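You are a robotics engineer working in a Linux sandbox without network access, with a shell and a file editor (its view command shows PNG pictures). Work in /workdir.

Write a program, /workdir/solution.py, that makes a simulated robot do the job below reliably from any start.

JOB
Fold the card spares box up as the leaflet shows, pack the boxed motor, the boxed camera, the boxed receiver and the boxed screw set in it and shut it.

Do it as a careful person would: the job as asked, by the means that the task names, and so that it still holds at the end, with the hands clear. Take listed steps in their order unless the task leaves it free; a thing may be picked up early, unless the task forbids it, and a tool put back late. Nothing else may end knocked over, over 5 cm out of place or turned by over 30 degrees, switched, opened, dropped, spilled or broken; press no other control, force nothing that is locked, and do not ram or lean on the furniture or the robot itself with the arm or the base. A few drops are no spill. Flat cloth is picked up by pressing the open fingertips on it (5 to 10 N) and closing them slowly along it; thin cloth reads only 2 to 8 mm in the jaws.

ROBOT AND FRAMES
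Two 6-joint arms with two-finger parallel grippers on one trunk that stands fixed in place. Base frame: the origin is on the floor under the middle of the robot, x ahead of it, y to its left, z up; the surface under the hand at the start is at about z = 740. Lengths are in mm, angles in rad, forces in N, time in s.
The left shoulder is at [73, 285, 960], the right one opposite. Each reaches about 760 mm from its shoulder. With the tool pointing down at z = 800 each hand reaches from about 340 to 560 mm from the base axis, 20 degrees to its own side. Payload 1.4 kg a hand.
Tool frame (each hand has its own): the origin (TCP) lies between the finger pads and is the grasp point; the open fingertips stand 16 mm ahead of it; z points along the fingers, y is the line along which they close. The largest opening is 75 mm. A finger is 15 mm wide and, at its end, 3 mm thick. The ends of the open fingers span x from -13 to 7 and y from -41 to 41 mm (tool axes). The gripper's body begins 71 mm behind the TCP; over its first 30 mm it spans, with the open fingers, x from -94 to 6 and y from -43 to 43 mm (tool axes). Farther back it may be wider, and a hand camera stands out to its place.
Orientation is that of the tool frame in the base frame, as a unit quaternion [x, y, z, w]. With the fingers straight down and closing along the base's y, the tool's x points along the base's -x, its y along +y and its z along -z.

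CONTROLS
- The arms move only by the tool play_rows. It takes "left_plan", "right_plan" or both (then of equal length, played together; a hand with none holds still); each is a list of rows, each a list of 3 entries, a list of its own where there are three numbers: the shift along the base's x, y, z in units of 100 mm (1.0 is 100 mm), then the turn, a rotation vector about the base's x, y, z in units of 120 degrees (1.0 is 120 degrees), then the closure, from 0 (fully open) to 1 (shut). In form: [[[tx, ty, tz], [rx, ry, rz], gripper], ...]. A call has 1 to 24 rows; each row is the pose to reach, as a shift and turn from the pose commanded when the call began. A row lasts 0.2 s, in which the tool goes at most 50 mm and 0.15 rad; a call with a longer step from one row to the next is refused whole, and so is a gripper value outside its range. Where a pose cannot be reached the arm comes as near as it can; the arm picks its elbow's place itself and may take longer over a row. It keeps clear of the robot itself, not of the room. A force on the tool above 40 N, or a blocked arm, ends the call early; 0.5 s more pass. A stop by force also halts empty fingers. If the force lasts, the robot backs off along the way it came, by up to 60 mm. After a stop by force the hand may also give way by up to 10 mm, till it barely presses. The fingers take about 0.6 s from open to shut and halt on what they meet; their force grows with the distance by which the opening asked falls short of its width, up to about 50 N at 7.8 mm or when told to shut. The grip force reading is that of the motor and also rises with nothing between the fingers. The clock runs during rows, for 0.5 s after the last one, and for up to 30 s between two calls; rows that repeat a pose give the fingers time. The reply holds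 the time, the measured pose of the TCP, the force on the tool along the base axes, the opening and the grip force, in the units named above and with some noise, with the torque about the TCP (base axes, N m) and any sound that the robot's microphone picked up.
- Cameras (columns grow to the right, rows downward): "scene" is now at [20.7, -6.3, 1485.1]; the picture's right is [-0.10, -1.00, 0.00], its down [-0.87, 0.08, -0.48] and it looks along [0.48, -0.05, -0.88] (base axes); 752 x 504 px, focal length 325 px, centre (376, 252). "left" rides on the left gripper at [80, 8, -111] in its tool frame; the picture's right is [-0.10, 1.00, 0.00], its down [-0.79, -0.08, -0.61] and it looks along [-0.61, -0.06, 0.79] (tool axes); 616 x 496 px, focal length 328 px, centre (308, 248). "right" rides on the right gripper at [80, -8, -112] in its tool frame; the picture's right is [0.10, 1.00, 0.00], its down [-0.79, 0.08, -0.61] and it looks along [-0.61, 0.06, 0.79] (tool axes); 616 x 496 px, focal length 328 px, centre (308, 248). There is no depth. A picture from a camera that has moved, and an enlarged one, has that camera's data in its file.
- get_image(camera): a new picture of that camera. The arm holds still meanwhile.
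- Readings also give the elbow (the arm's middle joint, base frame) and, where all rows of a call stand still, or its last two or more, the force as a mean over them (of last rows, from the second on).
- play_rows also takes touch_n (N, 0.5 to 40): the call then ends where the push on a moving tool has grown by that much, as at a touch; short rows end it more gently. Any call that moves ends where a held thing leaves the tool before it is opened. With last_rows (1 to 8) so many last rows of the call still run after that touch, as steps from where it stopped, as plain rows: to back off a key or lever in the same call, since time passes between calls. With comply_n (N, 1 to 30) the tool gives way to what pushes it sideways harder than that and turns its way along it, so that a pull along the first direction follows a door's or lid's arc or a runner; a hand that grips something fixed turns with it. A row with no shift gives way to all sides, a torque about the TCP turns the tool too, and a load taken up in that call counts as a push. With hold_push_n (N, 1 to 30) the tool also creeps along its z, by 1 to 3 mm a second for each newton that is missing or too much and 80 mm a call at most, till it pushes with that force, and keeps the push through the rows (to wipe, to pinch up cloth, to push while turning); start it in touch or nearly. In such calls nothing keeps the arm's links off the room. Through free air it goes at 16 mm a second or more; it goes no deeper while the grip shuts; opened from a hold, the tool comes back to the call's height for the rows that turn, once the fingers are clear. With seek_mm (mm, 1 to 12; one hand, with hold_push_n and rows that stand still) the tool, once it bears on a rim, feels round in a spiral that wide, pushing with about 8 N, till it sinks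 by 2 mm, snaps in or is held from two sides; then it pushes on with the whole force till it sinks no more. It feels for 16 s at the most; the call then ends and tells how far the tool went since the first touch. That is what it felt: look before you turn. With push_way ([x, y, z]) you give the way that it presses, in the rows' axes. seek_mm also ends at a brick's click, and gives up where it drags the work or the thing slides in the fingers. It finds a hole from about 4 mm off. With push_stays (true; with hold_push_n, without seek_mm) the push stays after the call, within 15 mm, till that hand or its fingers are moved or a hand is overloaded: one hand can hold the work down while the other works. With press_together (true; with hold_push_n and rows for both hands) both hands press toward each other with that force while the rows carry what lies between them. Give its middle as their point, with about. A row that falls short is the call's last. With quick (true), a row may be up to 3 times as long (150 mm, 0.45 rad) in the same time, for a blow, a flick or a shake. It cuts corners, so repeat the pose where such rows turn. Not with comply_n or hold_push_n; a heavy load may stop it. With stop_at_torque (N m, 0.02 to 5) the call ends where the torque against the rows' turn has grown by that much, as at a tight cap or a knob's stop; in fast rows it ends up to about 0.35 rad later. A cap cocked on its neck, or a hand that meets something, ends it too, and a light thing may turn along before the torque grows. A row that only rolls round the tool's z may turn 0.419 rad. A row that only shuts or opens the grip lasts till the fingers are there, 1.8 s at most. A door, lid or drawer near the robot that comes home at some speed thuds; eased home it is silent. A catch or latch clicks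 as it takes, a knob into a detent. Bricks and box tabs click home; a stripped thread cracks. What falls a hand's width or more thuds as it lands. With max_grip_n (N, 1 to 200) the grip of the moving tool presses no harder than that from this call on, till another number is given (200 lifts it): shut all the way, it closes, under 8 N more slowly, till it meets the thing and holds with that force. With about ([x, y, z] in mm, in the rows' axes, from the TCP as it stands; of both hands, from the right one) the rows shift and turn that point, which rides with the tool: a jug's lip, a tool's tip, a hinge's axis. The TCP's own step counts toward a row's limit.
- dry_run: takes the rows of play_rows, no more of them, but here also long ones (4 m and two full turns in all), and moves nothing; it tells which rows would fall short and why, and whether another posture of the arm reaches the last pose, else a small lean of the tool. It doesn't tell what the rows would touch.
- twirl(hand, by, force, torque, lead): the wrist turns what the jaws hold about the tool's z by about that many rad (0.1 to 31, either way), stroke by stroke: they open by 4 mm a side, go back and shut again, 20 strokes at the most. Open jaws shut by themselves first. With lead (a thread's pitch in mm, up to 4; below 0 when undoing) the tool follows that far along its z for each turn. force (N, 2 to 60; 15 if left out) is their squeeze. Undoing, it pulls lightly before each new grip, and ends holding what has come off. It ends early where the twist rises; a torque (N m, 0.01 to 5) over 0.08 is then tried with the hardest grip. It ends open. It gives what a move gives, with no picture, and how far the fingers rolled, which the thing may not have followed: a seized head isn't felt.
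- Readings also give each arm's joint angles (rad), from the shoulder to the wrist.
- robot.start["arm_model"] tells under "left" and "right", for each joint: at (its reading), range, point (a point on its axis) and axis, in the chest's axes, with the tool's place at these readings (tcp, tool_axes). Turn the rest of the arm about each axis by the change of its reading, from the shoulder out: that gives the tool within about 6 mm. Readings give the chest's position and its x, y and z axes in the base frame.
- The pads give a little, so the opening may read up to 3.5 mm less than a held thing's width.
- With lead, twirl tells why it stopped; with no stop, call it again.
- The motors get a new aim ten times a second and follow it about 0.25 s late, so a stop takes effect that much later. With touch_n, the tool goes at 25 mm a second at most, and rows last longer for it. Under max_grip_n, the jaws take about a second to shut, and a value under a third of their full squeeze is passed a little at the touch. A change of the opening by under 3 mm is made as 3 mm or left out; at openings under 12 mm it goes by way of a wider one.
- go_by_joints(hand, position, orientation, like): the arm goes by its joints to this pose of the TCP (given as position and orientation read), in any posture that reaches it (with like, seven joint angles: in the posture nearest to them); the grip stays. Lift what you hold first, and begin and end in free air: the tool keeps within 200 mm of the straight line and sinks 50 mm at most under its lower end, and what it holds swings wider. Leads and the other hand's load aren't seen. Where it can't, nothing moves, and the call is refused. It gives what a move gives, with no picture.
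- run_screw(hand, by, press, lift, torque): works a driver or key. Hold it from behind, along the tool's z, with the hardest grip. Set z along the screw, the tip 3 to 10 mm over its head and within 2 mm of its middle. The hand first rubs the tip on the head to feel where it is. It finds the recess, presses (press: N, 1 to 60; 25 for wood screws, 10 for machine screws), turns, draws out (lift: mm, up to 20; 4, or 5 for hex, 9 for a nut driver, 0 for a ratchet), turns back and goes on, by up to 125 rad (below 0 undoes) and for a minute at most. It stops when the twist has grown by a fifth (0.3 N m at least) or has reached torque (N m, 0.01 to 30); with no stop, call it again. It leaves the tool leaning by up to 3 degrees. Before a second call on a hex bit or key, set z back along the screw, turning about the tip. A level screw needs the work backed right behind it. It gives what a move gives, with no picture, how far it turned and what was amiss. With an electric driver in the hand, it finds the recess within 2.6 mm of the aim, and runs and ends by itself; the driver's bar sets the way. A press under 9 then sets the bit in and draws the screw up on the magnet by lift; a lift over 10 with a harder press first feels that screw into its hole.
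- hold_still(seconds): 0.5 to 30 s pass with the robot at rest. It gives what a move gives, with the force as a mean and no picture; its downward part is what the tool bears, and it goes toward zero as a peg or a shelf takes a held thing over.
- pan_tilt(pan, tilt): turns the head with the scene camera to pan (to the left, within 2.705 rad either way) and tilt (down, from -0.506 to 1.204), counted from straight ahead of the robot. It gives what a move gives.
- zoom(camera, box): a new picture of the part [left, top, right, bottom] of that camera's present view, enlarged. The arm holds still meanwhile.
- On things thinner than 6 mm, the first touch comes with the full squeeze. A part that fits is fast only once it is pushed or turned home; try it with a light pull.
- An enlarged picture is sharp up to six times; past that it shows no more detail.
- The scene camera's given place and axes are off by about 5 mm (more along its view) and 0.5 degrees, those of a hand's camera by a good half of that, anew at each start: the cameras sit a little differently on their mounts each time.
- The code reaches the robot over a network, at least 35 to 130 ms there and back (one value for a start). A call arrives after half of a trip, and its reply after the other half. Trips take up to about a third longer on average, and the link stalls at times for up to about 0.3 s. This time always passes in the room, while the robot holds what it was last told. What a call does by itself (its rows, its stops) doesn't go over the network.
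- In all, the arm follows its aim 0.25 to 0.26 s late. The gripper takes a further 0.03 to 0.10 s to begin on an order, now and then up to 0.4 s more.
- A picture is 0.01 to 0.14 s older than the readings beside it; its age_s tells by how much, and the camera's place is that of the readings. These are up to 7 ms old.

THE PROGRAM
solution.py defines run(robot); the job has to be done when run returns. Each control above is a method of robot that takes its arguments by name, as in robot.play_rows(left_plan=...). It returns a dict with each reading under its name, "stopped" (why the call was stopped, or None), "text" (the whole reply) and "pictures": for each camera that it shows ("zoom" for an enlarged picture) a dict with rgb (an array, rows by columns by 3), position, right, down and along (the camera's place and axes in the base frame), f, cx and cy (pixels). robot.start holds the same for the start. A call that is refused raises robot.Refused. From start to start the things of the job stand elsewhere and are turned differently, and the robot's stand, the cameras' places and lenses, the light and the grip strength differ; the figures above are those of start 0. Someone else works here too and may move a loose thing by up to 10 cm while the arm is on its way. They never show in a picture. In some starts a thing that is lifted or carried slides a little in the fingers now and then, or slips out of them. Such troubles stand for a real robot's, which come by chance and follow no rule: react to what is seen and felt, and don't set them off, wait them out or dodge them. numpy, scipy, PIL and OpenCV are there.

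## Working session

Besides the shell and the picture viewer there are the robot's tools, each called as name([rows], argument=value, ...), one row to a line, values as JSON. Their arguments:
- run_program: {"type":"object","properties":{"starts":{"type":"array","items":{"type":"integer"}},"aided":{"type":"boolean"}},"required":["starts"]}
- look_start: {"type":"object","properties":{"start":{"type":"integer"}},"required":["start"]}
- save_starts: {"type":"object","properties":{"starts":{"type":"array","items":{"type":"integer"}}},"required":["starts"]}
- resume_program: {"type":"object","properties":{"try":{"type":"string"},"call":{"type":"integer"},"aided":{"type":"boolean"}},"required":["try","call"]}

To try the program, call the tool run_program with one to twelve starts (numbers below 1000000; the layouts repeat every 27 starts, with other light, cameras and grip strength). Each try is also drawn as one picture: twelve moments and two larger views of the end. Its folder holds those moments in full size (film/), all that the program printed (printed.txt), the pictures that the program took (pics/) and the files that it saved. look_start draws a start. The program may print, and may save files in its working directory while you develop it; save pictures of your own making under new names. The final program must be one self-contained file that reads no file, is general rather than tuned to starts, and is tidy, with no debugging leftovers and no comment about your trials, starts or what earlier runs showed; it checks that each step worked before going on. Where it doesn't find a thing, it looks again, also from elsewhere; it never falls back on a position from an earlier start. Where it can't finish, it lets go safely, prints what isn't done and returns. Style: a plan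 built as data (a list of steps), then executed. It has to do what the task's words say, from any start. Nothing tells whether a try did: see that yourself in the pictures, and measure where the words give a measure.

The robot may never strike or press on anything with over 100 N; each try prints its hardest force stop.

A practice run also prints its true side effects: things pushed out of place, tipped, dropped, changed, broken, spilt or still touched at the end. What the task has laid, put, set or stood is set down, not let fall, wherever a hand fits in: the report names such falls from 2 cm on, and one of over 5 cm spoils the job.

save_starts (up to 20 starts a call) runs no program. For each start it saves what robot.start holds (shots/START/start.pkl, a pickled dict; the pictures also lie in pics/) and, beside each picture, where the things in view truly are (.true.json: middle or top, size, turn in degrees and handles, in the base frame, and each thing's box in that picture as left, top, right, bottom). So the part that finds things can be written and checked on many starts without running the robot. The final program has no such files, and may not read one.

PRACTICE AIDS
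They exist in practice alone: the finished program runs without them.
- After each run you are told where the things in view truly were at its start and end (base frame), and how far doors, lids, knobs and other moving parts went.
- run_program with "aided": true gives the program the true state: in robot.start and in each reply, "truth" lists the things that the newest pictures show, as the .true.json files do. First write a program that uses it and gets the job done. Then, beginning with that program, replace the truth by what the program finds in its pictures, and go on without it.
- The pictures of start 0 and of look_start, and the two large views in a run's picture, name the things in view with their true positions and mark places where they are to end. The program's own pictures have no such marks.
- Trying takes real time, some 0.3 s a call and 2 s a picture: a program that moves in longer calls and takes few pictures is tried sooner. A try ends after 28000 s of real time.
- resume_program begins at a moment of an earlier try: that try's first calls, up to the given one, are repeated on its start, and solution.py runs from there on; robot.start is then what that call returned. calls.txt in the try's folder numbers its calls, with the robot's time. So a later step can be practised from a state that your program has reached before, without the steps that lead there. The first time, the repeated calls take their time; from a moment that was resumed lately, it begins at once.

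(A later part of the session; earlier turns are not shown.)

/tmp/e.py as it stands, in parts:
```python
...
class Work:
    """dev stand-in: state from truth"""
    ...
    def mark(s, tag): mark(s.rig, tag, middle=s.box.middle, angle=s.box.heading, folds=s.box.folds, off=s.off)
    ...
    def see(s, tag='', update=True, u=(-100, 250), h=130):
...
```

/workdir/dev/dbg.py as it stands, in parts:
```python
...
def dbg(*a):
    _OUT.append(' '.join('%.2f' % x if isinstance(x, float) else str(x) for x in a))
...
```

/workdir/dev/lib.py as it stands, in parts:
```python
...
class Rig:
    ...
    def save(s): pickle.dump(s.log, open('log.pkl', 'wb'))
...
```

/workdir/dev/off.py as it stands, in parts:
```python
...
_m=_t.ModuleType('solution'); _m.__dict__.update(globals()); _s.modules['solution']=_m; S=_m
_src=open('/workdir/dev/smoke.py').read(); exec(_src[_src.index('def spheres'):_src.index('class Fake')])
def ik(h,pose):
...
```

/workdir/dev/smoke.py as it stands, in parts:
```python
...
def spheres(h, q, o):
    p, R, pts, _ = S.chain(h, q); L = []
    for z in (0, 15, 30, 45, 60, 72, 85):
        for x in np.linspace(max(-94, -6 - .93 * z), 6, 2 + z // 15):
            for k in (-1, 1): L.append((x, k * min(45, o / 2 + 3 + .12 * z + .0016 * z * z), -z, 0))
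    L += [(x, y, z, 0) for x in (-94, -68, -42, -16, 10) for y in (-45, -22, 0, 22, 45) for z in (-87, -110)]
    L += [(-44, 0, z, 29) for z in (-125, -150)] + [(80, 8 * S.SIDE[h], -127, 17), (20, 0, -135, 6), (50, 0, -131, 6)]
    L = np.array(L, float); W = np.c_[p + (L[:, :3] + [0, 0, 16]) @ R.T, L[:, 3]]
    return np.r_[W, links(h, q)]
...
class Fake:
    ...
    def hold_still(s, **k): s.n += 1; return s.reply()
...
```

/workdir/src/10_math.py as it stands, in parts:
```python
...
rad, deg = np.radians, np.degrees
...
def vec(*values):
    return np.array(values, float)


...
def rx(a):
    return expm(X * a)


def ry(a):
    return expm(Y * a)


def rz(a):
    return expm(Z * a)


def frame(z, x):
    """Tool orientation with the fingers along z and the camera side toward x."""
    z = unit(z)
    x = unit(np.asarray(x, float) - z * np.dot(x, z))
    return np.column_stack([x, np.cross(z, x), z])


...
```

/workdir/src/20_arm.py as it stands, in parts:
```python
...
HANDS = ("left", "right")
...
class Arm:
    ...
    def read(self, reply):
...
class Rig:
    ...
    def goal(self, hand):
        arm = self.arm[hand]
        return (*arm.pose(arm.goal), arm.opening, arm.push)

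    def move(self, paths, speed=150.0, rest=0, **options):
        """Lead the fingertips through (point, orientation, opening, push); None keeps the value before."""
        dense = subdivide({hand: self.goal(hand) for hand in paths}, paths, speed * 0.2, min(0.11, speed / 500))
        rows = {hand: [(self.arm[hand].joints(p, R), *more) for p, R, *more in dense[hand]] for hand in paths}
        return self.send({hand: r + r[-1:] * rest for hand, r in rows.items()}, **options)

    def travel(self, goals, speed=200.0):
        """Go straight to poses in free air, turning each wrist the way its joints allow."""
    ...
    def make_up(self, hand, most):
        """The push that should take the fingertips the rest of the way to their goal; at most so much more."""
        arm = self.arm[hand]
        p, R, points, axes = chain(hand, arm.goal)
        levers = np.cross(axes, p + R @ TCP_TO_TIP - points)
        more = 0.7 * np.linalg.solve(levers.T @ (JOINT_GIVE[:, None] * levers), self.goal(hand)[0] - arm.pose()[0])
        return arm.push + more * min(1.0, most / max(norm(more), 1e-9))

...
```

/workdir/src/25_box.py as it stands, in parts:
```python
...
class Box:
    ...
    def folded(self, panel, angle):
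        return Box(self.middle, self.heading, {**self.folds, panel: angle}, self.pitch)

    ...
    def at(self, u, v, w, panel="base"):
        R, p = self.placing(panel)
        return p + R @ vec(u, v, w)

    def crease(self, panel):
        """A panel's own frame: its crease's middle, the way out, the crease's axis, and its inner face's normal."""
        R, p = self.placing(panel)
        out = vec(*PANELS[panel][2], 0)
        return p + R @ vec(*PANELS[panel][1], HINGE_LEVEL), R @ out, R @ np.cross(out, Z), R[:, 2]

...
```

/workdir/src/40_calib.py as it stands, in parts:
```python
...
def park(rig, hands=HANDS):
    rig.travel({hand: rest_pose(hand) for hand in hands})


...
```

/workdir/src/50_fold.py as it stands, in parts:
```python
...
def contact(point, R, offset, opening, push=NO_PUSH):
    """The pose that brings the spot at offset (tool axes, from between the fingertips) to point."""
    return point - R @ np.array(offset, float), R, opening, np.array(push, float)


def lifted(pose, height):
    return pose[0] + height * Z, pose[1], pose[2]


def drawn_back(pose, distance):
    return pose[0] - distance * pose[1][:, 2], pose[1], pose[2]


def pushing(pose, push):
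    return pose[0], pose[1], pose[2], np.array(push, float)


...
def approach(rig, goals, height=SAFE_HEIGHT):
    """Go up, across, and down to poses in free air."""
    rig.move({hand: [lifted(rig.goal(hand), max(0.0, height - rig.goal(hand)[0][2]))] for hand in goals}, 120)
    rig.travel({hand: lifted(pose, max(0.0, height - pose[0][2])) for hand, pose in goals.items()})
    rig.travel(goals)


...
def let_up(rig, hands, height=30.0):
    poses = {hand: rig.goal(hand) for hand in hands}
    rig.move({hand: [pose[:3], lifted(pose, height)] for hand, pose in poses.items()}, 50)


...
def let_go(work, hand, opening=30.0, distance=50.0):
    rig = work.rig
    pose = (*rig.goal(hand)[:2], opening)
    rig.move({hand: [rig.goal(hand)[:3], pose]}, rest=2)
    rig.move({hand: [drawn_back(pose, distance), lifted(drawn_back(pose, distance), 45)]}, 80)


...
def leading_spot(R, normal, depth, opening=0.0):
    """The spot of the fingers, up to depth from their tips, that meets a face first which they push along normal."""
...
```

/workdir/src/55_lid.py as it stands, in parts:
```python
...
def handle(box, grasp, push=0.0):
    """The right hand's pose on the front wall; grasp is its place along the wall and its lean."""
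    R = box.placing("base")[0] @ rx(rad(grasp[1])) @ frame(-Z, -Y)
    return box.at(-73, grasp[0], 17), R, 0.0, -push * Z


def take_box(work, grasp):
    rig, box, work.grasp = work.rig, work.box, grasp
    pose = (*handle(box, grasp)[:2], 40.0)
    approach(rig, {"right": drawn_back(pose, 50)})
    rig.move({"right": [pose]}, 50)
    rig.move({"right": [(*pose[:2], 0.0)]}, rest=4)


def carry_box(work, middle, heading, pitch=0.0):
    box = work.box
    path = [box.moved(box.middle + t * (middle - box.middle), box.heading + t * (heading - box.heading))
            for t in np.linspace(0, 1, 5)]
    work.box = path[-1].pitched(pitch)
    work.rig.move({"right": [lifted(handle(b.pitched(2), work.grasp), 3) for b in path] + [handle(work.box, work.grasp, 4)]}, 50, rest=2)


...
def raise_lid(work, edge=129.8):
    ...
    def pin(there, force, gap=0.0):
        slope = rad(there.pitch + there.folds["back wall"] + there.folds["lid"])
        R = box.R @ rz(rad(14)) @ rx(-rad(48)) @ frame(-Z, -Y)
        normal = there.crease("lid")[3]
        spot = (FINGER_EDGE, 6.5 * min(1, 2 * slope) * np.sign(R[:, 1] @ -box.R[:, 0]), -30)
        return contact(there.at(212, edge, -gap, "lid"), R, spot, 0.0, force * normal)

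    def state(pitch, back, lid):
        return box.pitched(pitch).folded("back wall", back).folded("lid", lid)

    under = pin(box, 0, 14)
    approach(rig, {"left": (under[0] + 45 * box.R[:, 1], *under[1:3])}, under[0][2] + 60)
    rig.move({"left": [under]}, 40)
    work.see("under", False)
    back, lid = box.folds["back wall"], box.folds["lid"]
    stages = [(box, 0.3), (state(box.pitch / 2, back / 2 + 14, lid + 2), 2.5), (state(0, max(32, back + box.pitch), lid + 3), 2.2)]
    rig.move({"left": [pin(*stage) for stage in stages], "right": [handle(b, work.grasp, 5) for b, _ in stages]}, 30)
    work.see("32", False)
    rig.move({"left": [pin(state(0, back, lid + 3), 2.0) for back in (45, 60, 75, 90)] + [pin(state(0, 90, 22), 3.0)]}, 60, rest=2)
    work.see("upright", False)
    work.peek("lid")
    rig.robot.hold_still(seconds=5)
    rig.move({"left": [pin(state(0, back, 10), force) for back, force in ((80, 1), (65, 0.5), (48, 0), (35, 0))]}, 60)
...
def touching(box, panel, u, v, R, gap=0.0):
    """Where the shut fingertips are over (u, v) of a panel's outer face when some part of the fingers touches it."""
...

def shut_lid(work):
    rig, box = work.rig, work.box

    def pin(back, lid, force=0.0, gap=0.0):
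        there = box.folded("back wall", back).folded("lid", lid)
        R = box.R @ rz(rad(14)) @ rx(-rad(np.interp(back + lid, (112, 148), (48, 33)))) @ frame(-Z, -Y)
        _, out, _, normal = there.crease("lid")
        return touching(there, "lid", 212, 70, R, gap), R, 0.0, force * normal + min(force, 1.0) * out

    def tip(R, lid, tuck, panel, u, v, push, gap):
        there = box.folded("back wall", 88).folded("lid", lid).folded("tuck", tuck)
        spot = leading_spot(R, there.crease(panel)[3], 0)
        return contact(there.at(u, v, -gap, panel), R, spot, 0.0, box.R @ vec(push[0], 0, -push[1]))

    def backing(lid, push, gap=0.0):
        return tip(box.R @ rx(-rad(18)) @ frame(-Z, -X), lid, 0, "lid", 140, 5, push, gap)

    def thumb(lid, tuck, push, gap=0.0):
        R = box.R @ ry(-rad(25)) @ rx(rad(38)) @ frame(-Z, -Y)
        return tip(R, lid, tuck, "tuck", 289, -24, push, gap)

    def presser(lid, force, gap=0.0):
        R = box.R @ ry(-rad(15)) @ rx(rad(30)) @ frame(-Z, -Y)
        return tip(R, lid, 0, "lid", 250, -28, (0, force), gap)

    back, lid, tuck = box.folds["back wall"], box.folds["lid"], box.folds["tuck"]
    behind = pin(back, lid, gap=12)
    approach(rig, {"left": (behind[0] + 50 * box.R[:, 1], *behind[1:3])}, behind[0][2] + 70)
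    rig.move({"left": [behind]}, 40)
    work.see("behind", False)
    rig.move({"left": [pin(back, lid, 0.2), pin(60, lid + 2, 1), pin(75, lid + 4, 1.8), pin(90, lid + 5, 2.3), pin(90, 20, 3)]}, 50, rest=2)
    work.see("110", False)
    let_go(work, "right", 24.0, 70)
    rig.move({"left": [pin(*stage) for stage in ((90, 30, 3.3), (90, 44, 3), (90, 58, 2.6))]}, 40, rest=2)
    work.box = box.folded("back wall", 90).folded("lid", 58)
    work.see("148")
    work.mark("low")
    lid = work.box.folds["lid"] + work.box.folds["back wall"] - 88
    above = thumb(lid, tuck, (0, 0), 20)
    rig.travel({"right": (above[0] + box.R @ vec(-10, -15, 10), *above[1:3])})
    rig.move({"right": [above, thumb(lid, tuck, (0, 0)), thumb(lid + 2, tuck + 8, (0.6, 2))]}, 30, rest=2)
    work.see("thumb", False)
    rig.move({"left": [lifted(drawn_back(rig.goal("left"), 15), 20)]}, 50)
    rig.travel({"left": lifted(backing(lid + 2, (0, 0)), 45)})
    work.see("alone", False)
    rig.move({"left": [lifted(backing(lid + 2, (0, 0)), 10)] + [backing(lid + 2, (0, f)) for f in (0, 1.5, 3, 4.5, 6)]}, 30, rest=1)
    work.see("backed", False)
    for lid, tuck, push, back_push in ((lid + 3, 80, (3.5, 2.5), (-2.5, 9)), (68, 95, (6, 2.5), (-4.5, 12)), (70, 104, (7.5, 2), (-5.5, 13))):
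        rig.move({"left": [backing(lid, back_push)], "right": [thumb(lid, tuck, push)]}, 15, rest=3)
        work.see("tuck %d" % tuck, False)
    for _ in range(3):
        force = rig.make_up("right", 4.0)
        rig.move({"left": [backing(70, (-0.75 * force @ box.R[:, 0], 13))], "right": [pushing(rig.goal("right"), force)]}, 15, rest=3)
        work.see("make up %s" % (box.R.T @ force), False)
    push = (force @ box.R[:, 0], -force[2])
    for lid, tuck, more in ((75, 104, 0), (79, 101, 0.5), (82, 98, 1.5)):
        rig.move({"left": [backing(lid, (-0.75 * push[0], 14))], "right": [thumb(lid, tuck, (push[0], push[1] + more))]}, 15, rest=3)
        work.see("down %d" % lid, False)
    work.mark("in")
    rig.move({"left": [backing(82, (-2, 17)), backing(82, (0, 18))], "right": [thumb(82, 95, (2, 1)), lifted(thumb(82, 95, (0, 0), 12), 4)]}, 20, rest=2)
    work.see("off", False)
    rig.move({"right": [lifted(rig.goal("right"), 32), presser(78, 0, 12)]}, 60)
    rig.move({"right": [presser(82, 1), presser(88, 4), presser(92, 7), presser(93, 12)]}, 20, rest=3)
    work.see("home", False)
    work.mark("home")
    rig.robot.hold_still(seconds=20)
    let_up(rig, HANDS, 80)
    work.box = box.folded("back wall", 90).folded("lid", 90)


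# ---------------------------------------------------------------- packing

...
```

```bash
cd /workdir
python3 - <<'EOF'
p='src/55_lid.py'; s=open(p).read()
s=s.replace('''grasp is its place along the wall and its lean."""''','''grasp is its place along the wall, its lean and its height."""''')
s=s.replace('box.at(-73, grasp[0], 17)','box.at(-73, grasp[0], grasp[2])')
a=s.index('    rig.move({"left": [pin(back, lid, 0.2)'); b=s.index('    work.box = box.folded("back wall", 90).folded("lid", 58)')
s=s[:a]+'''    rig.move({"left": [pin(back, lid, 0.2), pin(60, lid + 2, 1), pin(75, lid + 4, 1.8), pin(90, lid + 5, 2.3), pin(90, 20, 3)]}, 50, rest=2)
    work.see("110", False)
    rig.move({"left": [pin(*stage) for stage in ((90, 30, 3), (90, 44, 2.6), (90, 56, 2.3))]}, 40, rest=2)
    work.see("146", False)
    let_go(work, "right", 24.0, 45)
'''+s[b:]
s=s.replace('touching(there, "lid", 212, 70, R, gap)','touching(there, "lid", 220, 70, R, gap)')
s=s.replace('work.box = box.folded("back wall", 90).folded("lid", 58)','work.box = box.folded("back wall", 90).folded("lid", 56)')
s=s.replace('''    work.mark("low")
    lid = work''','''    work.mark("low")
    tuck_in(work)


def tuck_in(work):
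    rig, box = work.rig, work.box
@@TIP@@
    tuck = box.folds["tuck"]
    lid = work''')
a=s.index('    def tip(R, lid'); b=s.index('    back, lid, tuck = box.folds')
t=s[a:b]; s=s[:a]+s[b:]; s=s.replace('@@TIP@@\n','\n'+t)
s=s.replace('back, lid, tuck = box.folds["back wall"], box.folds["lid"], box.folds["tuck"]','back, lid = box.folds["back wall"], box.folds["lid"]')
open(p,'w').write(s)
EOF
cat > dev/e3.py <<'EOF'
def experiment(rig, st):
    ONLY[:] = ['back wall', 'lid', 'wing', 'tuck']
    w = Work(rig, st); take_box(w, (-68, 57, 37)); carry_box(w, vec(365, 88), rad(-4)); w.see('placed')
    shut_lid(w); park(rig); w.see('shut'); rig.robot.hold_still(seconds=10); w.see('shut', True, (-60, 60), 50); w.mark('shut')
EOF
dev/go dev/e3.py 044 packed
```

```text
smoke ok 526 calls 307 rows
resume 044_start1 470
```

resume_program(try="044_start1", call=470, aided=true)

```text
start 1: the program ran to its end; ended at 1107 s after 56 calls; force stops 0; side effects: none; picture: runs/046_start1/film.png
truly, at the start (base frame, mm): card spares box middle [364.0, 94.0, 741.0], turned -83.0 degrees; boxed motor middle [292.0, -143.0, 759.0], turned -96.0 degrees; card spares box inside top [366.0, 94.0, 743.0], turned -83.0 degrees; boxed camera middle [289.0, -233.0, 758.0], turned -88.0 degrees; boxed receiver middle [384.0, -148.0, 754.0], turned -96.0 degrees; boxed screw set middle [381.0, -238.0, 755.0], turned -88.0 degrees; card spares box right front ear middle [277.0, -36.0, 741.0], turned to -0.0 degrees (shut 90.0, open 0.0); card spares box front wall middle [266.0, 82.0, 741.0], turned to -0.0 degrees (shut 90.0, open 0.0); card spares box wall top middle [240.0, 79.0, 741.0], turned to -0.0 degrees (shut 90.0, open 0.0); card spares box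 inner wall middle [215.0, 76.0, 741.0], turned to 0.0 degrees (shut 90.0, open 0.0); card spares box right side middle [378.0, -24.0, 741.0], turned to 0.0 degrees (shut 90.0, open 0.0); card spares box left front ear middle [249.0, 200.0, 741.0], turned to -0.0 degrees (shut 90.0, open 0.0); order tray middle [337.0, -191.0, 745.0], turned -92.0 degrees; card spares box left side middle [350.0, 212.0, 741.0], turned to 0.0 degrees (shut 90.0, open 0.0); card spares box right back ear middle [476.0, -12.0, 741.0], turned to 0.0 degrees (shut 90.0, open 0.0); card spares box back wall middle [463.0, 106.0, 741.0], turned to -0.0 degrees (shut 90.0, open 0.0)
truly, at the end (base frame, mm): card spares box middle [338.0, 73.0, 741.0], turned -80.0 degrees; boxed motor middle [319.0, 105.0, 758.0], turned -82.0 degrees; card spares box inside top [340.0, 73.0, 743.0], turned -80.0 degrees; boxed camera middle [329.0, 32.0, 757.0], turned -82.0 degrees; boxed receiver middle [375.0, 117.0, 753.0], turned -82.0 degrees; boxed screw set middle [385.0, 38.0, 754.0], turned -83.0 degrees; card spares box left lid wing middle [426.0, 182.0, 851.0], turned to 88.3 degrees (shut 90.0, open 0.0); card spares box left side middle [321.0, 168.0, 764.0], turned to 88.8 degrees (shut 90.0, open 0.0); card spares box lid flap middle [459.0, 94.0, 928.0], turned to 53.3 degrees (shut 90.0, open 0.0); card spares box left back ear middle [397.0, 156.0, 764.0], turned to 91.4 degrees (shut 90.0, open 0.0); order tray middle [337.0, -191.0, 745.0], turned -92.0 degrees; card spares box left front ear middle [254.0, 128.0, 765.0], turned to 89.6 degrees (shut 90.0, open 0.0); card spares box lid middle [457.0, 94.0, 845.0], turned to 31.7 degrees (shut 90.0, open 0.0); card spares box wall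 top middle [266.0, 60.0, 787.0], turned to 76.1 degrees (shut 90.0, open 0.0); card spares box inner wall middle [269.0, 61.0, 766.0], turned to 102.7 degrees (shut 90.0, open 0.0); landing pad middle [557.0, -363.0, 764.0], its own corners [[566.0, -369.0, 741.0], [483.0, -275.0, 750.0], [546.0, -312.0, 830.0], [661.0, -477.0, 741.0]], 19% lying open
truly, parts that move: card spares box right front ear turns from 90 (shut) to 0 (open) degrees: -0 at the start, -0 to -0 on the way, -0 at the end; card spares box front wall turns from 90 (shut) to 0 (open) degrees: -0 at the start, -0 to 90.5 on the way, 89.6 at the end; card spares box wall top turns from 90 (shut) to 0 (open) degrees: -0 at the start, -0 to 76.4 on the way, 76.1 at the end; card spares box inner wall turns from 90 (shut) to 0 (open) degrees: 0 at the start, 0 to 104.3 on the way, 102.7 at the end; card spares box right side turns from 90 (shut) to 0 (open) degrees: 0 at the start, 0 to 88.8 on the way, 88.7 at the end; card spares box left front ear turns from 90 (shut) to 0 (open) degrees: -0 at the start, -0 to 89.6 on the way, 89.6 at the end; card spares box left side turns from 90 (shut) to 0 (open) degrees: 0 at the start, 0 to 88.8 on the way, 88.8 at the end; card spares box right back ear turns from 90 (shut) to 0 (open) degrees: 0 at the start, 0 to 95 on the way, 91.3 at the end
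```

```bash
cd /workdir; dev/o | cut -c1-230; python3 dev/m.py last 4 400 zoom
```

```text
== 046_start1
477 placed | box 361,71,742 -94 0  B=43.5 rlw=88.2 | R [-74.2 -69.5  37.5] l1,-57 o8.7 g59 F[-3 -4  8]
482 behind | box 361,71,741 -94 0  B=43.5 llw=88.3 lid=8.0 lf=56.0 | L [204.3  69.9  68.7] l-14,48 o0.0 g41 F[ 6  2 -2] R [-74.3 -69.4  37.6] l2,-57 o8.5 g59 F[-2 -2  7]
484 110 | box 361,72,742 -94 0  llw=88.3 lid=21.9 lf=56.0 rlw=88.2 | L [ 53.4  69.8 133.5] l-13,47 o0.0 g41 F[ 5  2 -2] R [-74.7 -69.1  37.7] l2,-57 o8.7 g59 F[-3 -3  6]
486 146 | box 358,74,741 -93 0  llw=88.3 lid=41.3 lf=37.3 rlw=88.2 | L [ 16.8  72.4 115.9] l-13,34 o0.0 g41 F[5 3 4] R [-76.3 -68.8  37.7] l3,-57 o8.7 g59 F[-2 -2  6]
489 148 | box 347,70,741 -85 0  B=90.7 llw=88.3 lid=40.1 lf=43.9 rlw=88.2 | L [ 29.2  68.1 109.2] l-5,34 o0.0 g41 F[3 1 3] R [-70.2 -91.8 111.9] l-15,-58 o23.6 g0 F[ 0  1 -1]
MARK low call 489
492 thumb | box 347,70,741 -85 0  B=90.7 llw=88.3 lid=42.4 lf=53.3 rlw=88.2 | L [ 26.7  68.9 107.5] l-4,34 o0.0 g41 F[2 0 1] R [-41.3 -22.7 153.9] l-25,-40 o0.0 g45 F[0 0 3]
495 alone | box 346,71,741 -84 0  B=90.7 llw=88.3 lid=42.3 lf=56.9 rlw=88.2 | L [ 76.9   1.6 107. ] l-0,19 o0.0 g41 F[-4  2  0] R [-40.3 -22.7 153.2] l-26,-40 o0.0 g46 F[ 1 -1  2]
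497 backed | box 346,71,741 -84 0  B=90.7 llw=88.3 lid=42.3 lf=57.6 rlw=88.2 | L [82.2  8.4 48.3] l-2,16 o0.0 g41 F[1 0 2] R [-40.4 -22.8 152.9] l-26,-40 o0.0 g45 F[0 0 2]
499 tuck 80 | box 346,71,741 -84 0  B=90.7 llw=88.3 lid=41.9 lf=86.0 rlw=88.2 | L [80.9  9.6 47.2] l-2,16 o0.0 g41 F[4 0 6] R [-35.2 -24.8 145.6] l-27,-40 o0.0 g45 F[-3 -1  6]
501 tuck 95 | box 346,71,741 -84 0  B=90.7 llw=88.3 lid=36.7 lf=57.2 rlw=88.2 | L [79.6  9.3 46.9] l-2,16 o0.0 g41 F[ 7  1 14] R [-38.8 -27.2  94.2] l-32,-40 o0.0 g45 F[0 0 2]
503 tuck 104 | box 346,70,741 -84 0  B=90.7 lid=36.6 lf=57.7 rlw=88.2 | L [77.7 10.5 45.7] l-2,16 o0.0 g41 F[10  1 14] R [-34.9 -28.7  90.3] l-32,-40 o0.0 g45 F[-4 -1  2]
505 make up [ 3.7  1.2 -2.1] | box 346,70,741 -84 0  B=90.7 llw=88.3 lid=36.7 lf=57.2 rlw=88.2 | L [80.8  9.6 47.2] l-2,16 o0.0 g40 F[3 0 9] R [-50.3 -20.   84.3] l-28,-41 o0.0 g45 F[ 1 -1  1]
507 make up [ 0.8 -0.1 -0.1] | box 346,70,741 -84 0  B=90.7 llw=88.3 lid=36.7 lf=57.2 rlw=88.2 | L [81.7  9.4 47.3] l-2,16 o0.0 g41 F[ 3 -1  8] R [-58.7 -20.1  80.2] l-26,-41 o0.0 g45 F[ 2  3 -2]
509 make up [-0.7 -1.2  1.5] | box 346,70,741 -84 0  B=90.7 llw=88.3 lid=36.7 lf=57.2 rlw=88.2 | L [81.5  9.4 47.4] l-2,17 o0.0 g41 F[2 0 8] R [-62.9 -21.5  77.7] l-25,-40 o0.0 g46 F[ 1  2 -3]
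511 down 75 | box 346,70,741 -84 0  B=90.7 llw=88.3 lid=37.3 lf=57.1 rlw=88.2 | L [80.7  7.5 47.1] l-3,17 o0.0 g41 F[ 3  0 13] R [-63.2 -11.8  75.3] l-26,-43 o0.0 g45 F[0 0 2]
513 down 79 | box 346,70,741 -84 0  B=90.7 llw=88.3 lid=37.4 lf=57.1 rlw=88.2 | L [80.5  7.1 47.3] l-3,17 o0.0 g41 F[ 4  0 13] R [-65.  -15.3  62.7] l-26,-42 o0.0 g46 F[1 1 2]
515 down 82 | box 346,70,741 -84 0  B=90.7 llw=88.3 lid=37.7 lf=57.1 | L [80.2  5.8 47.2] l-3,18 o0.0 g41 F[ 3  0 13] R [-69.5 -20.9  49.2] l-25,-41 o0.0 g45 F[ 0 -1  2]
MARK in call 515
517 off | box 346,70,741 -84 0  B=90.7 llw=88.3 lid=37.8 lf=57.1 | L [80.2  5.9 46.9] l-3,18 o0.0 g41 F[-2  2 16] R [-82.4 -21.   52.6] l-25,-40 o0.0 g45 F[ 1  1 -2]
520 home | box 346,70,741 -84 0  B=72.7 llw=88.3 lid=59.0 rlw=88.2 | L [95.2  5.8 44.9] l-6,18 o0.0 g41 F[ 1  1 15] R [-62.  -38.8  31.4] l-12,-27 o0.0 g45 F[1 1 8]
MARK home call 520
524 shut | box 338,73,741 -80 0  llw=88.3 lid=31.7 lf=53.3 | 
526 shut | box 338,73,741 -80 0  llw=88.3 lid=31.7 lf=53.3 | 
MARK shut call 526
/workdir/runs/046_start1 22 (1600, 1608)
```

```bash
cd /workdir; ls runs/046_start1/pics | grep png | tr '\n' ' '; python3 dev/m.py last 3 520 $(ls runs/046_start1/pics | grep zoom.png | cut -d_ -f1 | sed -n '3,8p')
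```

```text
526_zoom.png 533_zoom.png 538_zoom.png 540_zoom.png 542_zoom.png 545_zoom.png 548_zoom.png 551_zoom.png 553_zoom.png 556_zoom.png 558_zoom.png 560_zoom.png 562_zoom.png 564_zoom.png 566_zoom.png 568_zoom.png 570_zoom.png 572_zoom.png 574_zoom.png 577_zoom.png 582_zoom.png 584_zoom.png /workdir/runs/046_start1 6 (1560, 696)
```

View /workdir/pics/m.png

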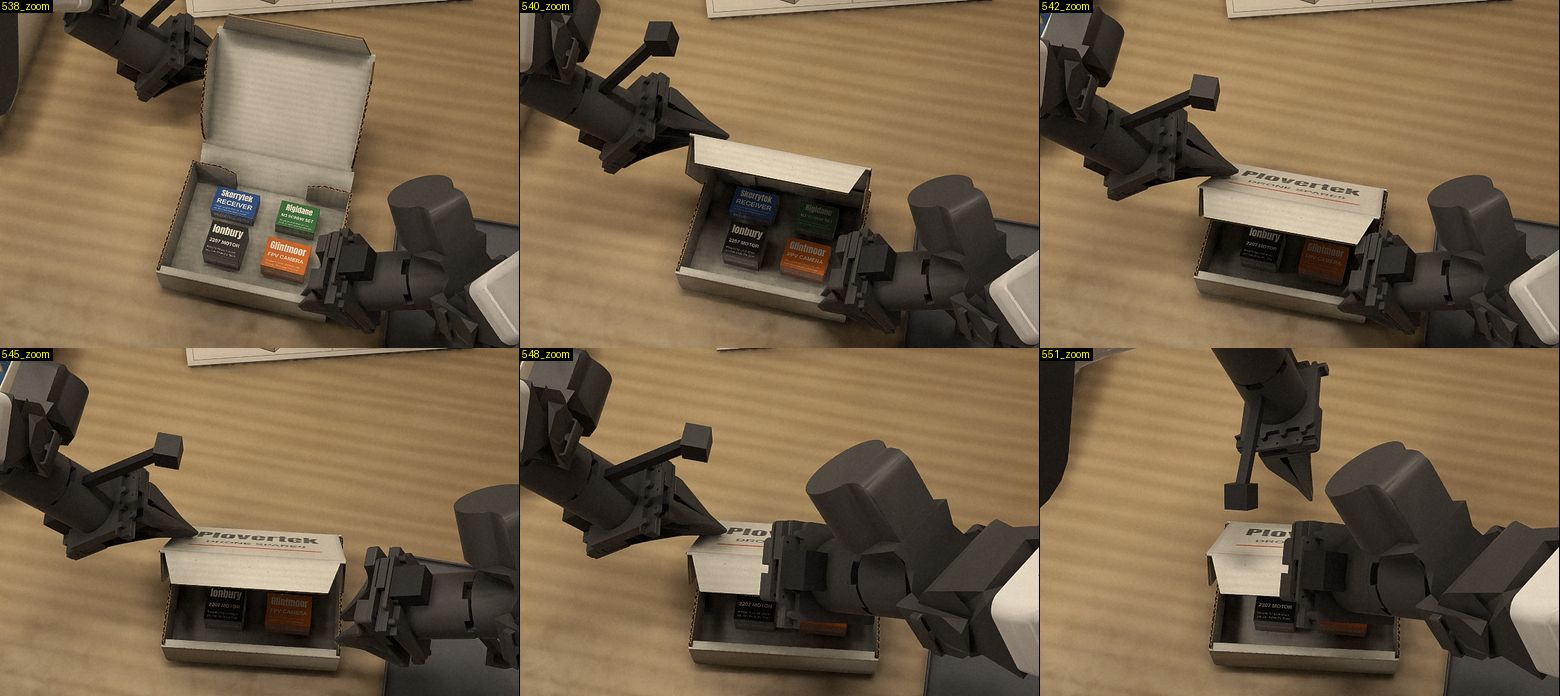

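```bash
cd /workdir; python3 - <<'EOF'
from PIL import Image
import glob
r='runs/046_start1/'
ims=[Image.open(r+'pics/%s_zoom.png'%n).convert('RGB') for n in (545,558)]
W=Image.new('RGB',(1600,1300))
for k,i in enumerate(ims):
    W.paste(i.crop((200,220,560,500)).resize((800,622),Image.LANCZOS),(800*k,0))
fs=sorted(glob.glob(r+'film/*')); print(fs)
for k,f in enumerate((fs[5],fs[7])):
    i=Image.open(f).convert('RGB'); print(i.size); W.paste(i.resize((800,int(800*i.height/i.width))),(800*k,640))
W.save('pics/m.png')
EOF
```

```text
['runs/046_start1/film/00_988s.png', 'runs/046_start1/film/01_988s.png', 'runs/046_start1/film/02_1041s.png', 'runs/046_start1/film/03_1041s.png', 'runs/046_start1/film/04_1041s.png', 'runs/046_start1/film/05_1041s.png', 'runs/046_start1/film/06_1096s.png', 'runs/046_start1/film/07_1096s.png', 'runs/046_start1/film/08_1096s.png', 'runs/046_start1/film/09_1096s.png', 'runs/046_start1/film/10_1107s.png', 'runs/046_start1/film/11_1107s.png']
(640, 400)
(640, 400)
```

View /workdir/pics/m.png

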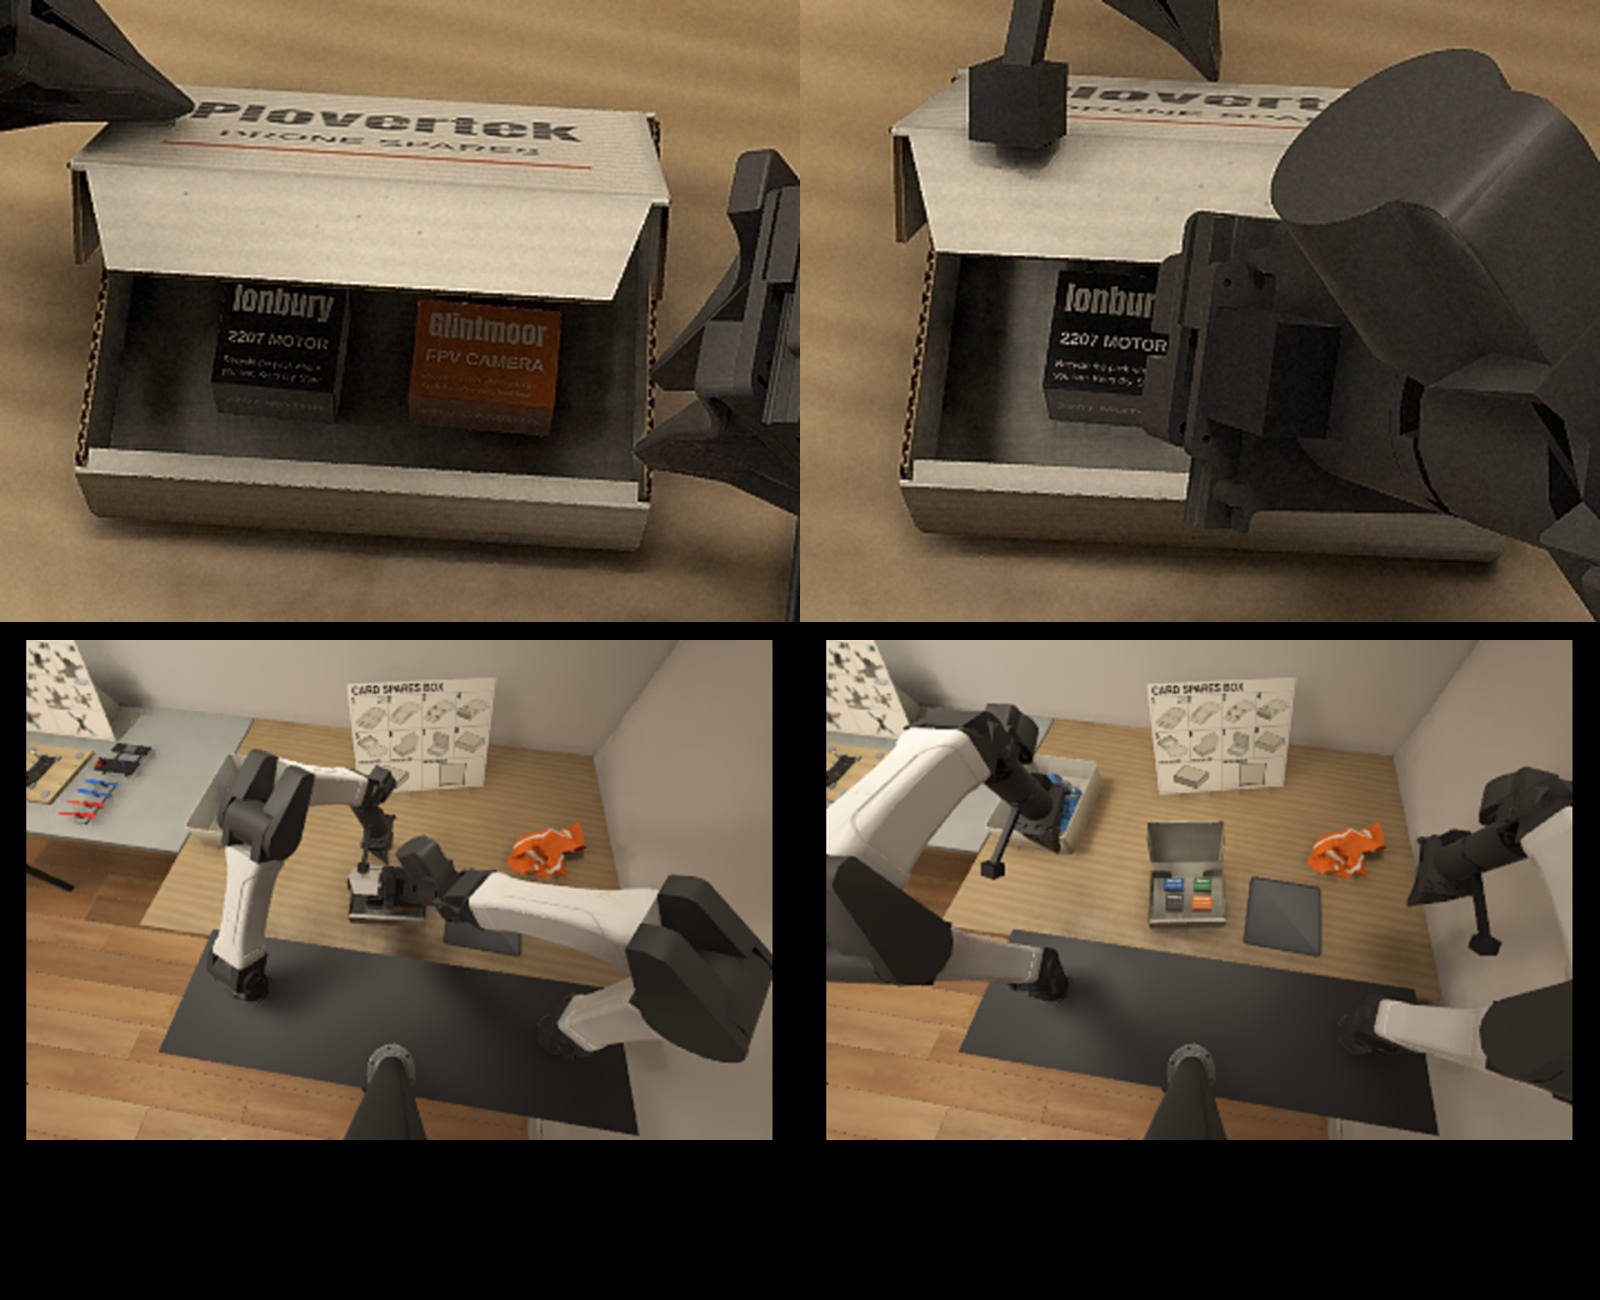

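```bash
cd /workdir
python3 - <<'EOF'
p='src/55_lid.py'; s=open(p).read()
a=s.index('def shut_lid(work):'); b=s.index('# ---------------------------------------------------------------- packing')
s=s[:a]+'''def shut_lid(work):
    rig, box = work.rig, work.box

    def pin(back, lid, force=0.0, down=0.0, gap=0.0):
        there, total = box.folded("back wall", back).folded("lid", lid), back + lid
        R = box.R @ rz(rad(np.interp(total, (80, 112), (14, 0)))) @ rx(-rad(np.interp(total, (95, 148), (48, 33)))) @ frame(-Z, -Y)
        _, out, _, normal = there.crease("lid")
        return touching(there, "lid", 248, np.interp(total, (70, 105), (68, 45)), R, gap), R, 0.0, force * normal - down * out

    back, lid = box.folds["back wall"], box.folds["lid"]
    behind = pin(back, lid, gap=12)
    approach(rig, {"left": (behind[0] + 50 * box.R[:, 1], *behind[1:3])}, behind[0][2] + 50)
    rig.move({"left": [behind]}, 50)
    rig.move({"left": [pin(back, lid, 0.2), pin(60, lid + 2, 0.7), pin(75, lid + 4, 1.2), pin(90, lid + 5, 1.7), pin(90, 20, 2.3, 0.5),
                       pin(90, 30, 2.1, 1.2)]}, 60, rest=1)
    work.see("120", False)
    let_go(work, "right", 24.0, 45)
    work.see("free", False)
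    rig.move({"left": [pin(90, 44, 1.9, 1.2), pin(90, 58, 1.7, 0.5)]}, 40, rest=2)
    work.box = box.folded("back wall", 90).folded("lid", 58)
    work.see("148")
    work.mark("low")
    tuck_in(work)


def tuck_in(work):
    rig, box = work.rig, work.box
    start, loose = box.folds["back wall"] + box.folds["lid"] - 90, box.folds["tuck"]

    def tip(R, lid, tuck, panel, u, v, push, gap):
        there = box.folded("back wall", 90).folded("lid", lid).folded("tuck", tuck)
        spot = leading_spot(R, there.crease(panel)[3], 0)
        return contact(there.at(u, v, -gap, panel), R, spot, 0.0, push)

    def backing(lid, down, forward=0.0):
        return tip(box.R @ rx(-rad(18)) @ frame(-Z, -X), lid, 0, "lid", 140, 5, box.R @ vec(-forward, 0, -down), 0)

    def thumb(lid, tuck, closing=0.0, gap=0.0):
        """On the tuck's outer face, pushing so as to bend it to this angle and to shut the lid with that moment."""
        there = box.folded("back wall", 90).folded("lid", lid).folded("tuck", tuck)
        levers = [np.cross(there.crease(panel)[2], there.at(287, 0, 0, "tuck") - there.crease(panel)[0]) for panel in ("tuck", "lid")]
        push = np.linalg.pinv(levers) @ vec(np.clip(3.8 * (tuck - loose), 0, 185), closing)
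        return tip(box.R @ ry(-rad(25)) @ rx(rad(38)) @ frame(-Z, -Y), lid, tuck, "tuck", 287, -24, push, gap)

    def presser(lid, force, gap=0.0):
        return tip(box.R @ ry(-rad(15)) @ rx(rad(30)) @ frame(-Z, -Y), lid, 0, "lid", 250, -28, -force * Z, gap)

    above = thumb(start, loose, 0, 20)
    rig.travel({"right": (above[0] + box.R @ vec(-10, -15, 10), *above[1:3])})
    rig.move({"right": [above, thumb(start, loose), thumb(start + 2, loose + 9, 200)]}, 30, rest=1)
    work.see("thumb", False)
    rig.move({"left": [lifted(drawn_back(rig.goal("left"), 15), 20)]}, 60)
    rig.travel({"left": lifted(backing(68, 0), 45)})
    rig.move({"right": [thumb(lid, loose + 10, 210) for lid in np.linspace(start + 2, 68, 3)]}, 30)
    work.see("alone", False)
    rig.move({"left": [lifted(backing(68, 0), 10)] + [backing(68, force) for force in (0, 1.5, 3, 4.5, 6, 8)],
              "right": [thumb(68, loose + 10, closing) for closing in (210, 210, 190, 170, 150, 130, 100)]}, 30, rest=1)
    work.see("backed", False)
    extra = np.zeros(3)
    for lid, tuck in ((69, 82), (69, 95), (70, 102), (70, 102), (75, 103), (79, 101), (82, 99)):
        pose = thumb(lid, tuck, 30)
        push = pose[3] + extra
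        rig.move({"left": [backing(lid, 12, 0.75 * push @ box.R[:, 0])], "right": [pushing(pose, push)]}, 15, rest=2)
        work.see("%d %d %s" % (lid, tuck, box.R.T @ push), False)
        dbg("     miss", box.R.T @ (rig.goal("right")[0] - rig.arm["right"].pose()[0]))
        extra += rig.make_up("right", 1.5) - push
    work.mark("in")
    rig.move({"left": [backing(82, 16, 2), backing(82, 17)], "right": [pushing(thumb(82, 95), 0.3 * push), lifted(thumb(82, 95, 0, 12), 4)]}, 20, rest=2)
    work.see("off", False)
    rig.move({"right": [lifted(rig.goal("right"), 32), presser(78, 0, 12)]}, 60)
    rig.move({"right": [presser(82, 1), presser(88, 4), presser(92, 7), presser(93, 12)]}, 20, rest=3)
    work.see("home", False)
    work.mark("home")
    rig.robot.hold_still(seconds=15)
    let_up(rig, HANDS, 80)
    work.box = box.folded("back wall", 90).folded("lid", 90)


'''+s[b:]
open(p,'w').write(s)
for p in ('dev/smoke.py','dev/plan.py'):
    s=open(p).read(); s=s.replace('max(-94, -6 - .93 * z)','np.interp(z, (0, 54, 72), (-6, -57, -94))'); open(p,'w').write(s)
EOF
dev/go dev/e3.py 044 packed
```

```text
smoke ok 522 calls 285 rows
resume 044_start1 470
```

resume_program(try="044_start1", call=470, aided=true)

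```text
start 1: the program ran to its end; ended at 1093 s after 52 calls; force stops 0; side effects: none; picture: runs/047_start1/film.png
truly, at the start (base frame, mm): card spares box middle [364.0, 94.0, 741.0], turned -83.0 degrees; boxed motor middle [292.0, -143.0, 759.0], turned -96.0 degrees; card spares box inside top [366.0, 94.0, 743.0], turned -83.0 degrees; boxed camera middle [289.0, -233.0, 758.0], turned -88.0 degrees; boxed receiver middle [384.0, -148.0, 754.0], turned -96.0 degrees; boxed screw set middle [381.0, -238.0, 755.0], turned -88.0 degrees; card spares box right front ear middle [277.0, -36.0, 741.0], turned to -0.0 degrees (shut 90.0, open 0.0); card spares box front wall middle [266.0, 82.0, 741.0], turned to -0.0 degrees (shut 90.0, open 0.0); card spares box wall top middle [240.0, 79.0, 741.0], turned to -0.0 degrees (shut 90.0, open 0.0); card spares box inner wall middle [215.0, 76.0, 741.0], turned to 0.0 degrees (shut 90.0, open 0.0); card spares box right side middle [378.0, -24.0, 741.0], turned to 0.0 degrees (shut 90.0, open 0.0); card spares box left front ear middle [249.0, 200.0, 741.0], turned to -0.0 degrees (shut 90.0, open 0.0); order tray middle [337.0, -191.0, 745.0], turned -92.0 degrees; card spares box left side middle [350.0, 212.0, 741.0], turned to 0.0 degrees (shut 90.0, open 0.0); card spares box right back ear middle [476.0, -12.0, 741.0], turned to 0.0 degrees (shut 90.0, open 0.0); card spares box back wall middle [463.0, 106.0, 741.0], turned to -0.0 degrees (shut 90.0, open 0.0)
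truly, at the end (base frame, mm): card spares box middle [354.0, 72.0, 741.0], turned -91.0 degrees; boxed motor middle [341.0, 108.0, 758.0], turned -92.0 degrees; card spares box inside top [356.0, 72.0, 743.0], turned -91.0 degrees; boxed camera middle [336.0, 33.0, 757.0], turned -92.0 degrees; boxed receiver middle [398.0, 109.0, 753.0], turned -93.0 degrees; boxed screw set middle [393.0, 31.0, 754.0], turned -92.0 degrees; card spares box left lid wing middle [416.0, 164.0, 840.0], turned to 88.3 degrees (shut 90.0, open 0.0); card spares box lid flap middle [407.0, 72.0, 929.0], turned to -24.4 degrees (shut 90.0, open 0.0); card spares box left side middle [355.0, 169.0, 764.0], turned to 89.9 degrees (shut 90.0, open 0.0); order tray middle [337.0, -191.0, 745.0], turned -92.0 degrees; card spares box left back ear middle [428.0, 143.0, 764.0], turned to 88.8 degrees (shut 90.0, open 0.0); card spares box lid middle [432.0, 72.0, 844.0], turned to 58.9 degrees (shut 90.0, open 0.0); card spares box wall top middle [280.0, 73.0, 787.0], turned to 75.3 degrees (shut 90.0, open 0.0); card spares box inner wall middle [284.0, 73.0, 766.0], turned to 103.5 degrees (shut 90.0, open 0.0); card spares box front wall middle [277.0, 73.0, 764.0], turned to 89.6 degrees (shut 90.0, open 0.0); landing pad middle [557.0, -363.0, 764.0], its own corners [[566.0, -369.0, 741.0], [483.0, -275.0, 750.0], [546.0, -312.0, 830.0], [661.0, -477.0, 741.0]], 19% lying open
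truly, parts that move: card spares box right front ear turns from 90 (shut) to 0 (open) degrees: -0 at the start, -0 to -0 on the way, -0 at the end; card spares box front wall turns from 90 (shut) to 0 (open) degrees: -0 at the start, -0 to 90.5 on the way, 89.6 at the end; card spares box wall top turns from 90 (shut) to 0 (open) degrees: -0 at the start, -0 to 76.4 on the way, 75.3 at the end; card spares box inner wall turns from 90 (shut) to 0 (open) degrees: 0 at the start, 0 to 104.4 on the way, 103.5 at the end; card spares box right side turns from 90 (shut) to 0 (open) degrees: 0 at the start, 0 to 89.9 on the way, 89.9 at the end; card spares box left front ear turns from 90 (shut) to 0 (open) degrees: -0 at the start, -0 to -0 on the way, -0 at the end; card spares box left side turns from 90 (shut) to 0 (open) degrees: 0 at the start, 0 to 89.9 on the way, 89.9 at the end; card spares box right back ear turns from 90 (shut) to 0 (open) degrees: 0 at the start, 0 to 95.1 on the way, 89.4 at the end
```

```bash
cd /workdir; dev/o | cut -c1-230
```

```text
== 047_start1
477 placed | box 361,72,742 -94 0  B=43.6 rlw=88.2 | R [-73.7 -69.7  37.8] l1,-57 o8.7 g59 F[-3 -2  7]
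483 120 | box 362,72,742 -94 0  llw=88.3 lid=28.6 lf=56.0 rlw=88.2 | L [ 25.9  48.4 151.2] l-0,40 o0.0 g41 F[4 1 0] R [-73.5 -69.4  37.8] l2,-57 o8.5 g59 F[-2 -1  7]
486 free | box 361,72,741 -94 0  llw=88.3 lid=27.9 lf=56.0 rlw=88.2 | L [ 25.5  48.4 151.1] l-0,40 o0.0 g41 F[5 1 0] R [ -68.  -105.   111.6] l-0,-58 o23.5 g0 F[-1  2 -2]
488 148 | box 354,72,741 -91 0  llw=88.3 lid=53.4 lf=56.0 rlw=88.2 | L [-11.6  46.4 116.8] l1,33 o0.0 g41 F[4 1 1] R [ -69.7 -103.9  108.7] l-4,-57 o23.5 g0 F[-1  1 -2]
MARK low call 488
491 thumb | box 354,72,741 -91 0  B=90.6 llw=88.3 lid=54.8 lf=61.6 rlw=88.2 | L [-13.2  47.5 114.8] l1,33 o0.0 g41 F[ 3  1 -1] R [-63.3 -19.4 122.1] l-25,-40 o0.0 g46 F[-1  0  4]
495 alone | box 354,72,741 -91 0  B=90.1 llw=88.3 lid=68.1 lf=65.2 rlw=88.2 | L [ 66.7   2.5 100.1] l0,19 o0.0 g41 F[-5  2 -1] R [-76.  -19.8  89.2] l-24,-40 o0.0 g45 F[-1  1  2]
497 backed | box 354,72,741 -91 0  B=88.6 llw=88.3 lid=70.6 lf=62.4 rlw=88.2 | L [68.8  3.8 54.2] l-0,18 o0.0 g41 F[1 0 9] R [-70.8 -21.5  90.7] l-26,-40 o0.0 g45 F[0 0 0]
499 69 82 [ 4.6  0.  -1.3] | box 354,72,741 -91 0  B=90.7 llw=88.3 lid=83.6 lf=50.9 rlw=88.2 | L [64.4  4.5 49.8] l1,18 o0.0 g41 F[ 4 -1 12] R [-49.1 -22.9  92.5] l-31,-41 o0.0 g45 F[-1 -1  1]
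     miss [-23.4   2.8  -9.3]
501 69 95 [ 5.2 -0.  -1.4] | box 354,72,741 -91 0  B=90.8 llw=88.3 lid=83.8 lf=49.6 rlw=88.2 | L [64.3  3.9 49.9] l1,18 o0.0 g41 F[ 4  0 13] R [-43.  -26.4  89.4] l-31,-40 o0.0 g46 F[-2 -2  1]
     miss [-25.4   5.9  -9.1]
503 70 102 [ 4.9  0.2 -1.5] | box 354,72,741 -91 0  B=90.8 llw=88.3 lid=83.8 lf=49.1 rlw=88.2 | L [64.9  4.  49.9] l1,18 o0.0 g41 F[ 4  0 13] R [-44.4 -22.2  85.8] l-31,-41 o0.0 g46 F[ 0 -2  2]
     miss [-22.    1.3  -9.2]
505 70 102 [ 3.4  0.  -1.1] | box 354,72,741 -91 0  B=90.7 llw=88.3 lid=83.9 lf=48.8 rlw=88.2 | L [66.4  4.1 49.9] l0,18 o0.0 g41 F[ 0 -1 11] R [-51.  -20.1  83.5] l-29,-41 o0.0 g45 F[0 0 1]
     miss [-15.4  -0.7  -6.9]
507 75 103 [ 2.4 -0.4  0.1] | box 354,72,741 -91 0  B=90.7 lid=83.9 lf=48.8 rlw=88.2 | L [66.1  5.  49.9] l0,18 o0.0 g41 F[ 3 -1 10] R [-55.  -18.9  71.5] l-28,-41 o0.0 g45 F[1 0 2]
     miss [-12.9  -2.4  -7.5]
509 79 101 [ 0.7 -0.8  1.1] | box 354,72,741 -91 0  B=90.7 lid=84.3 lf=46.5 rlw=88.2 | L [66.2  5.6 50. ] l0,18 o0.0 g42 F[ 2 -2 10] R [-60.9 -15.8  63.6] l-28,-42 o0.0 g45 F[1 0 3]
     miss [-8.3 -5.6 -9.5]
511 82 99 [-0.2 -0.7  0.4] | box 354,72,741 -91 0  B=90.7 lid=85.4 lf=37.6 rlw=88.2 | L [65.9  5.8 49.8] l0,18 o0.0 g41 F[ 2 -1  9] R [-61.9 -11.3  60.7] l-28,-43 o0.0 g45 F[ 1 -1  4]
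     miss [ -8.2 -10.1 -14.2]
MARK in call 511
513 off | box 354,72,741 -91 0  B=90.7 llw=88.3 lid=85.7 lf=33.9 rlw=88.2 | L [65.1  5.4 49.2] l0,18 o0.0 g41 F[-3  1 18] R [-77.5 -14.5  56.7] l-27,-42 o0.0 g46 F[ 1  3 -1]
516 home | box 354,72,741 -91 0  B=87.6 lid=93.5 lf=-54.9 rlw=88.2 | L [67.7  5.1 48.3] l-0,18 o0.0 g42 F[-2  1 17] R [-51.4 -29.6  46.6] l-15,-29 o0.0 g45 F[ 0 -3 18]
MARK home call 516
520 shut | box 354,72,741 -91 0  llw=88.3 lid=58.9 lf=-24.4 | 
522 shut | box 354,72,741 -91 0  llw=88.3 lid=58.9 lf=-24.4 | 
MARK shut call 522
```

```bash
cd /workdir
python3 - <<'EOF'
p='src/55_lid.py'; s=open(p).read()
s=s.replace('lid, 0, "lid", 140, 5, box.R','lid, 0, "lid", 130, 5, box.R')
s=s.replace('(210, 210, 190, 170, 150, 130, 100)','(200, 200, 190, 180, 170, 160, 140)').replace('pose = thumb(lid, tuck, 30)','pose = thumb(lid, tuck, 110)').replace('backing(lid, 12, 0.75','backing(lid, 10, 0.7')
open(p,'w').write(s)
EOF
dev/go dev/e3.py 044 packed
```

```text
smoke ok 522 calls 285 rows
resume 044_start1 470
```

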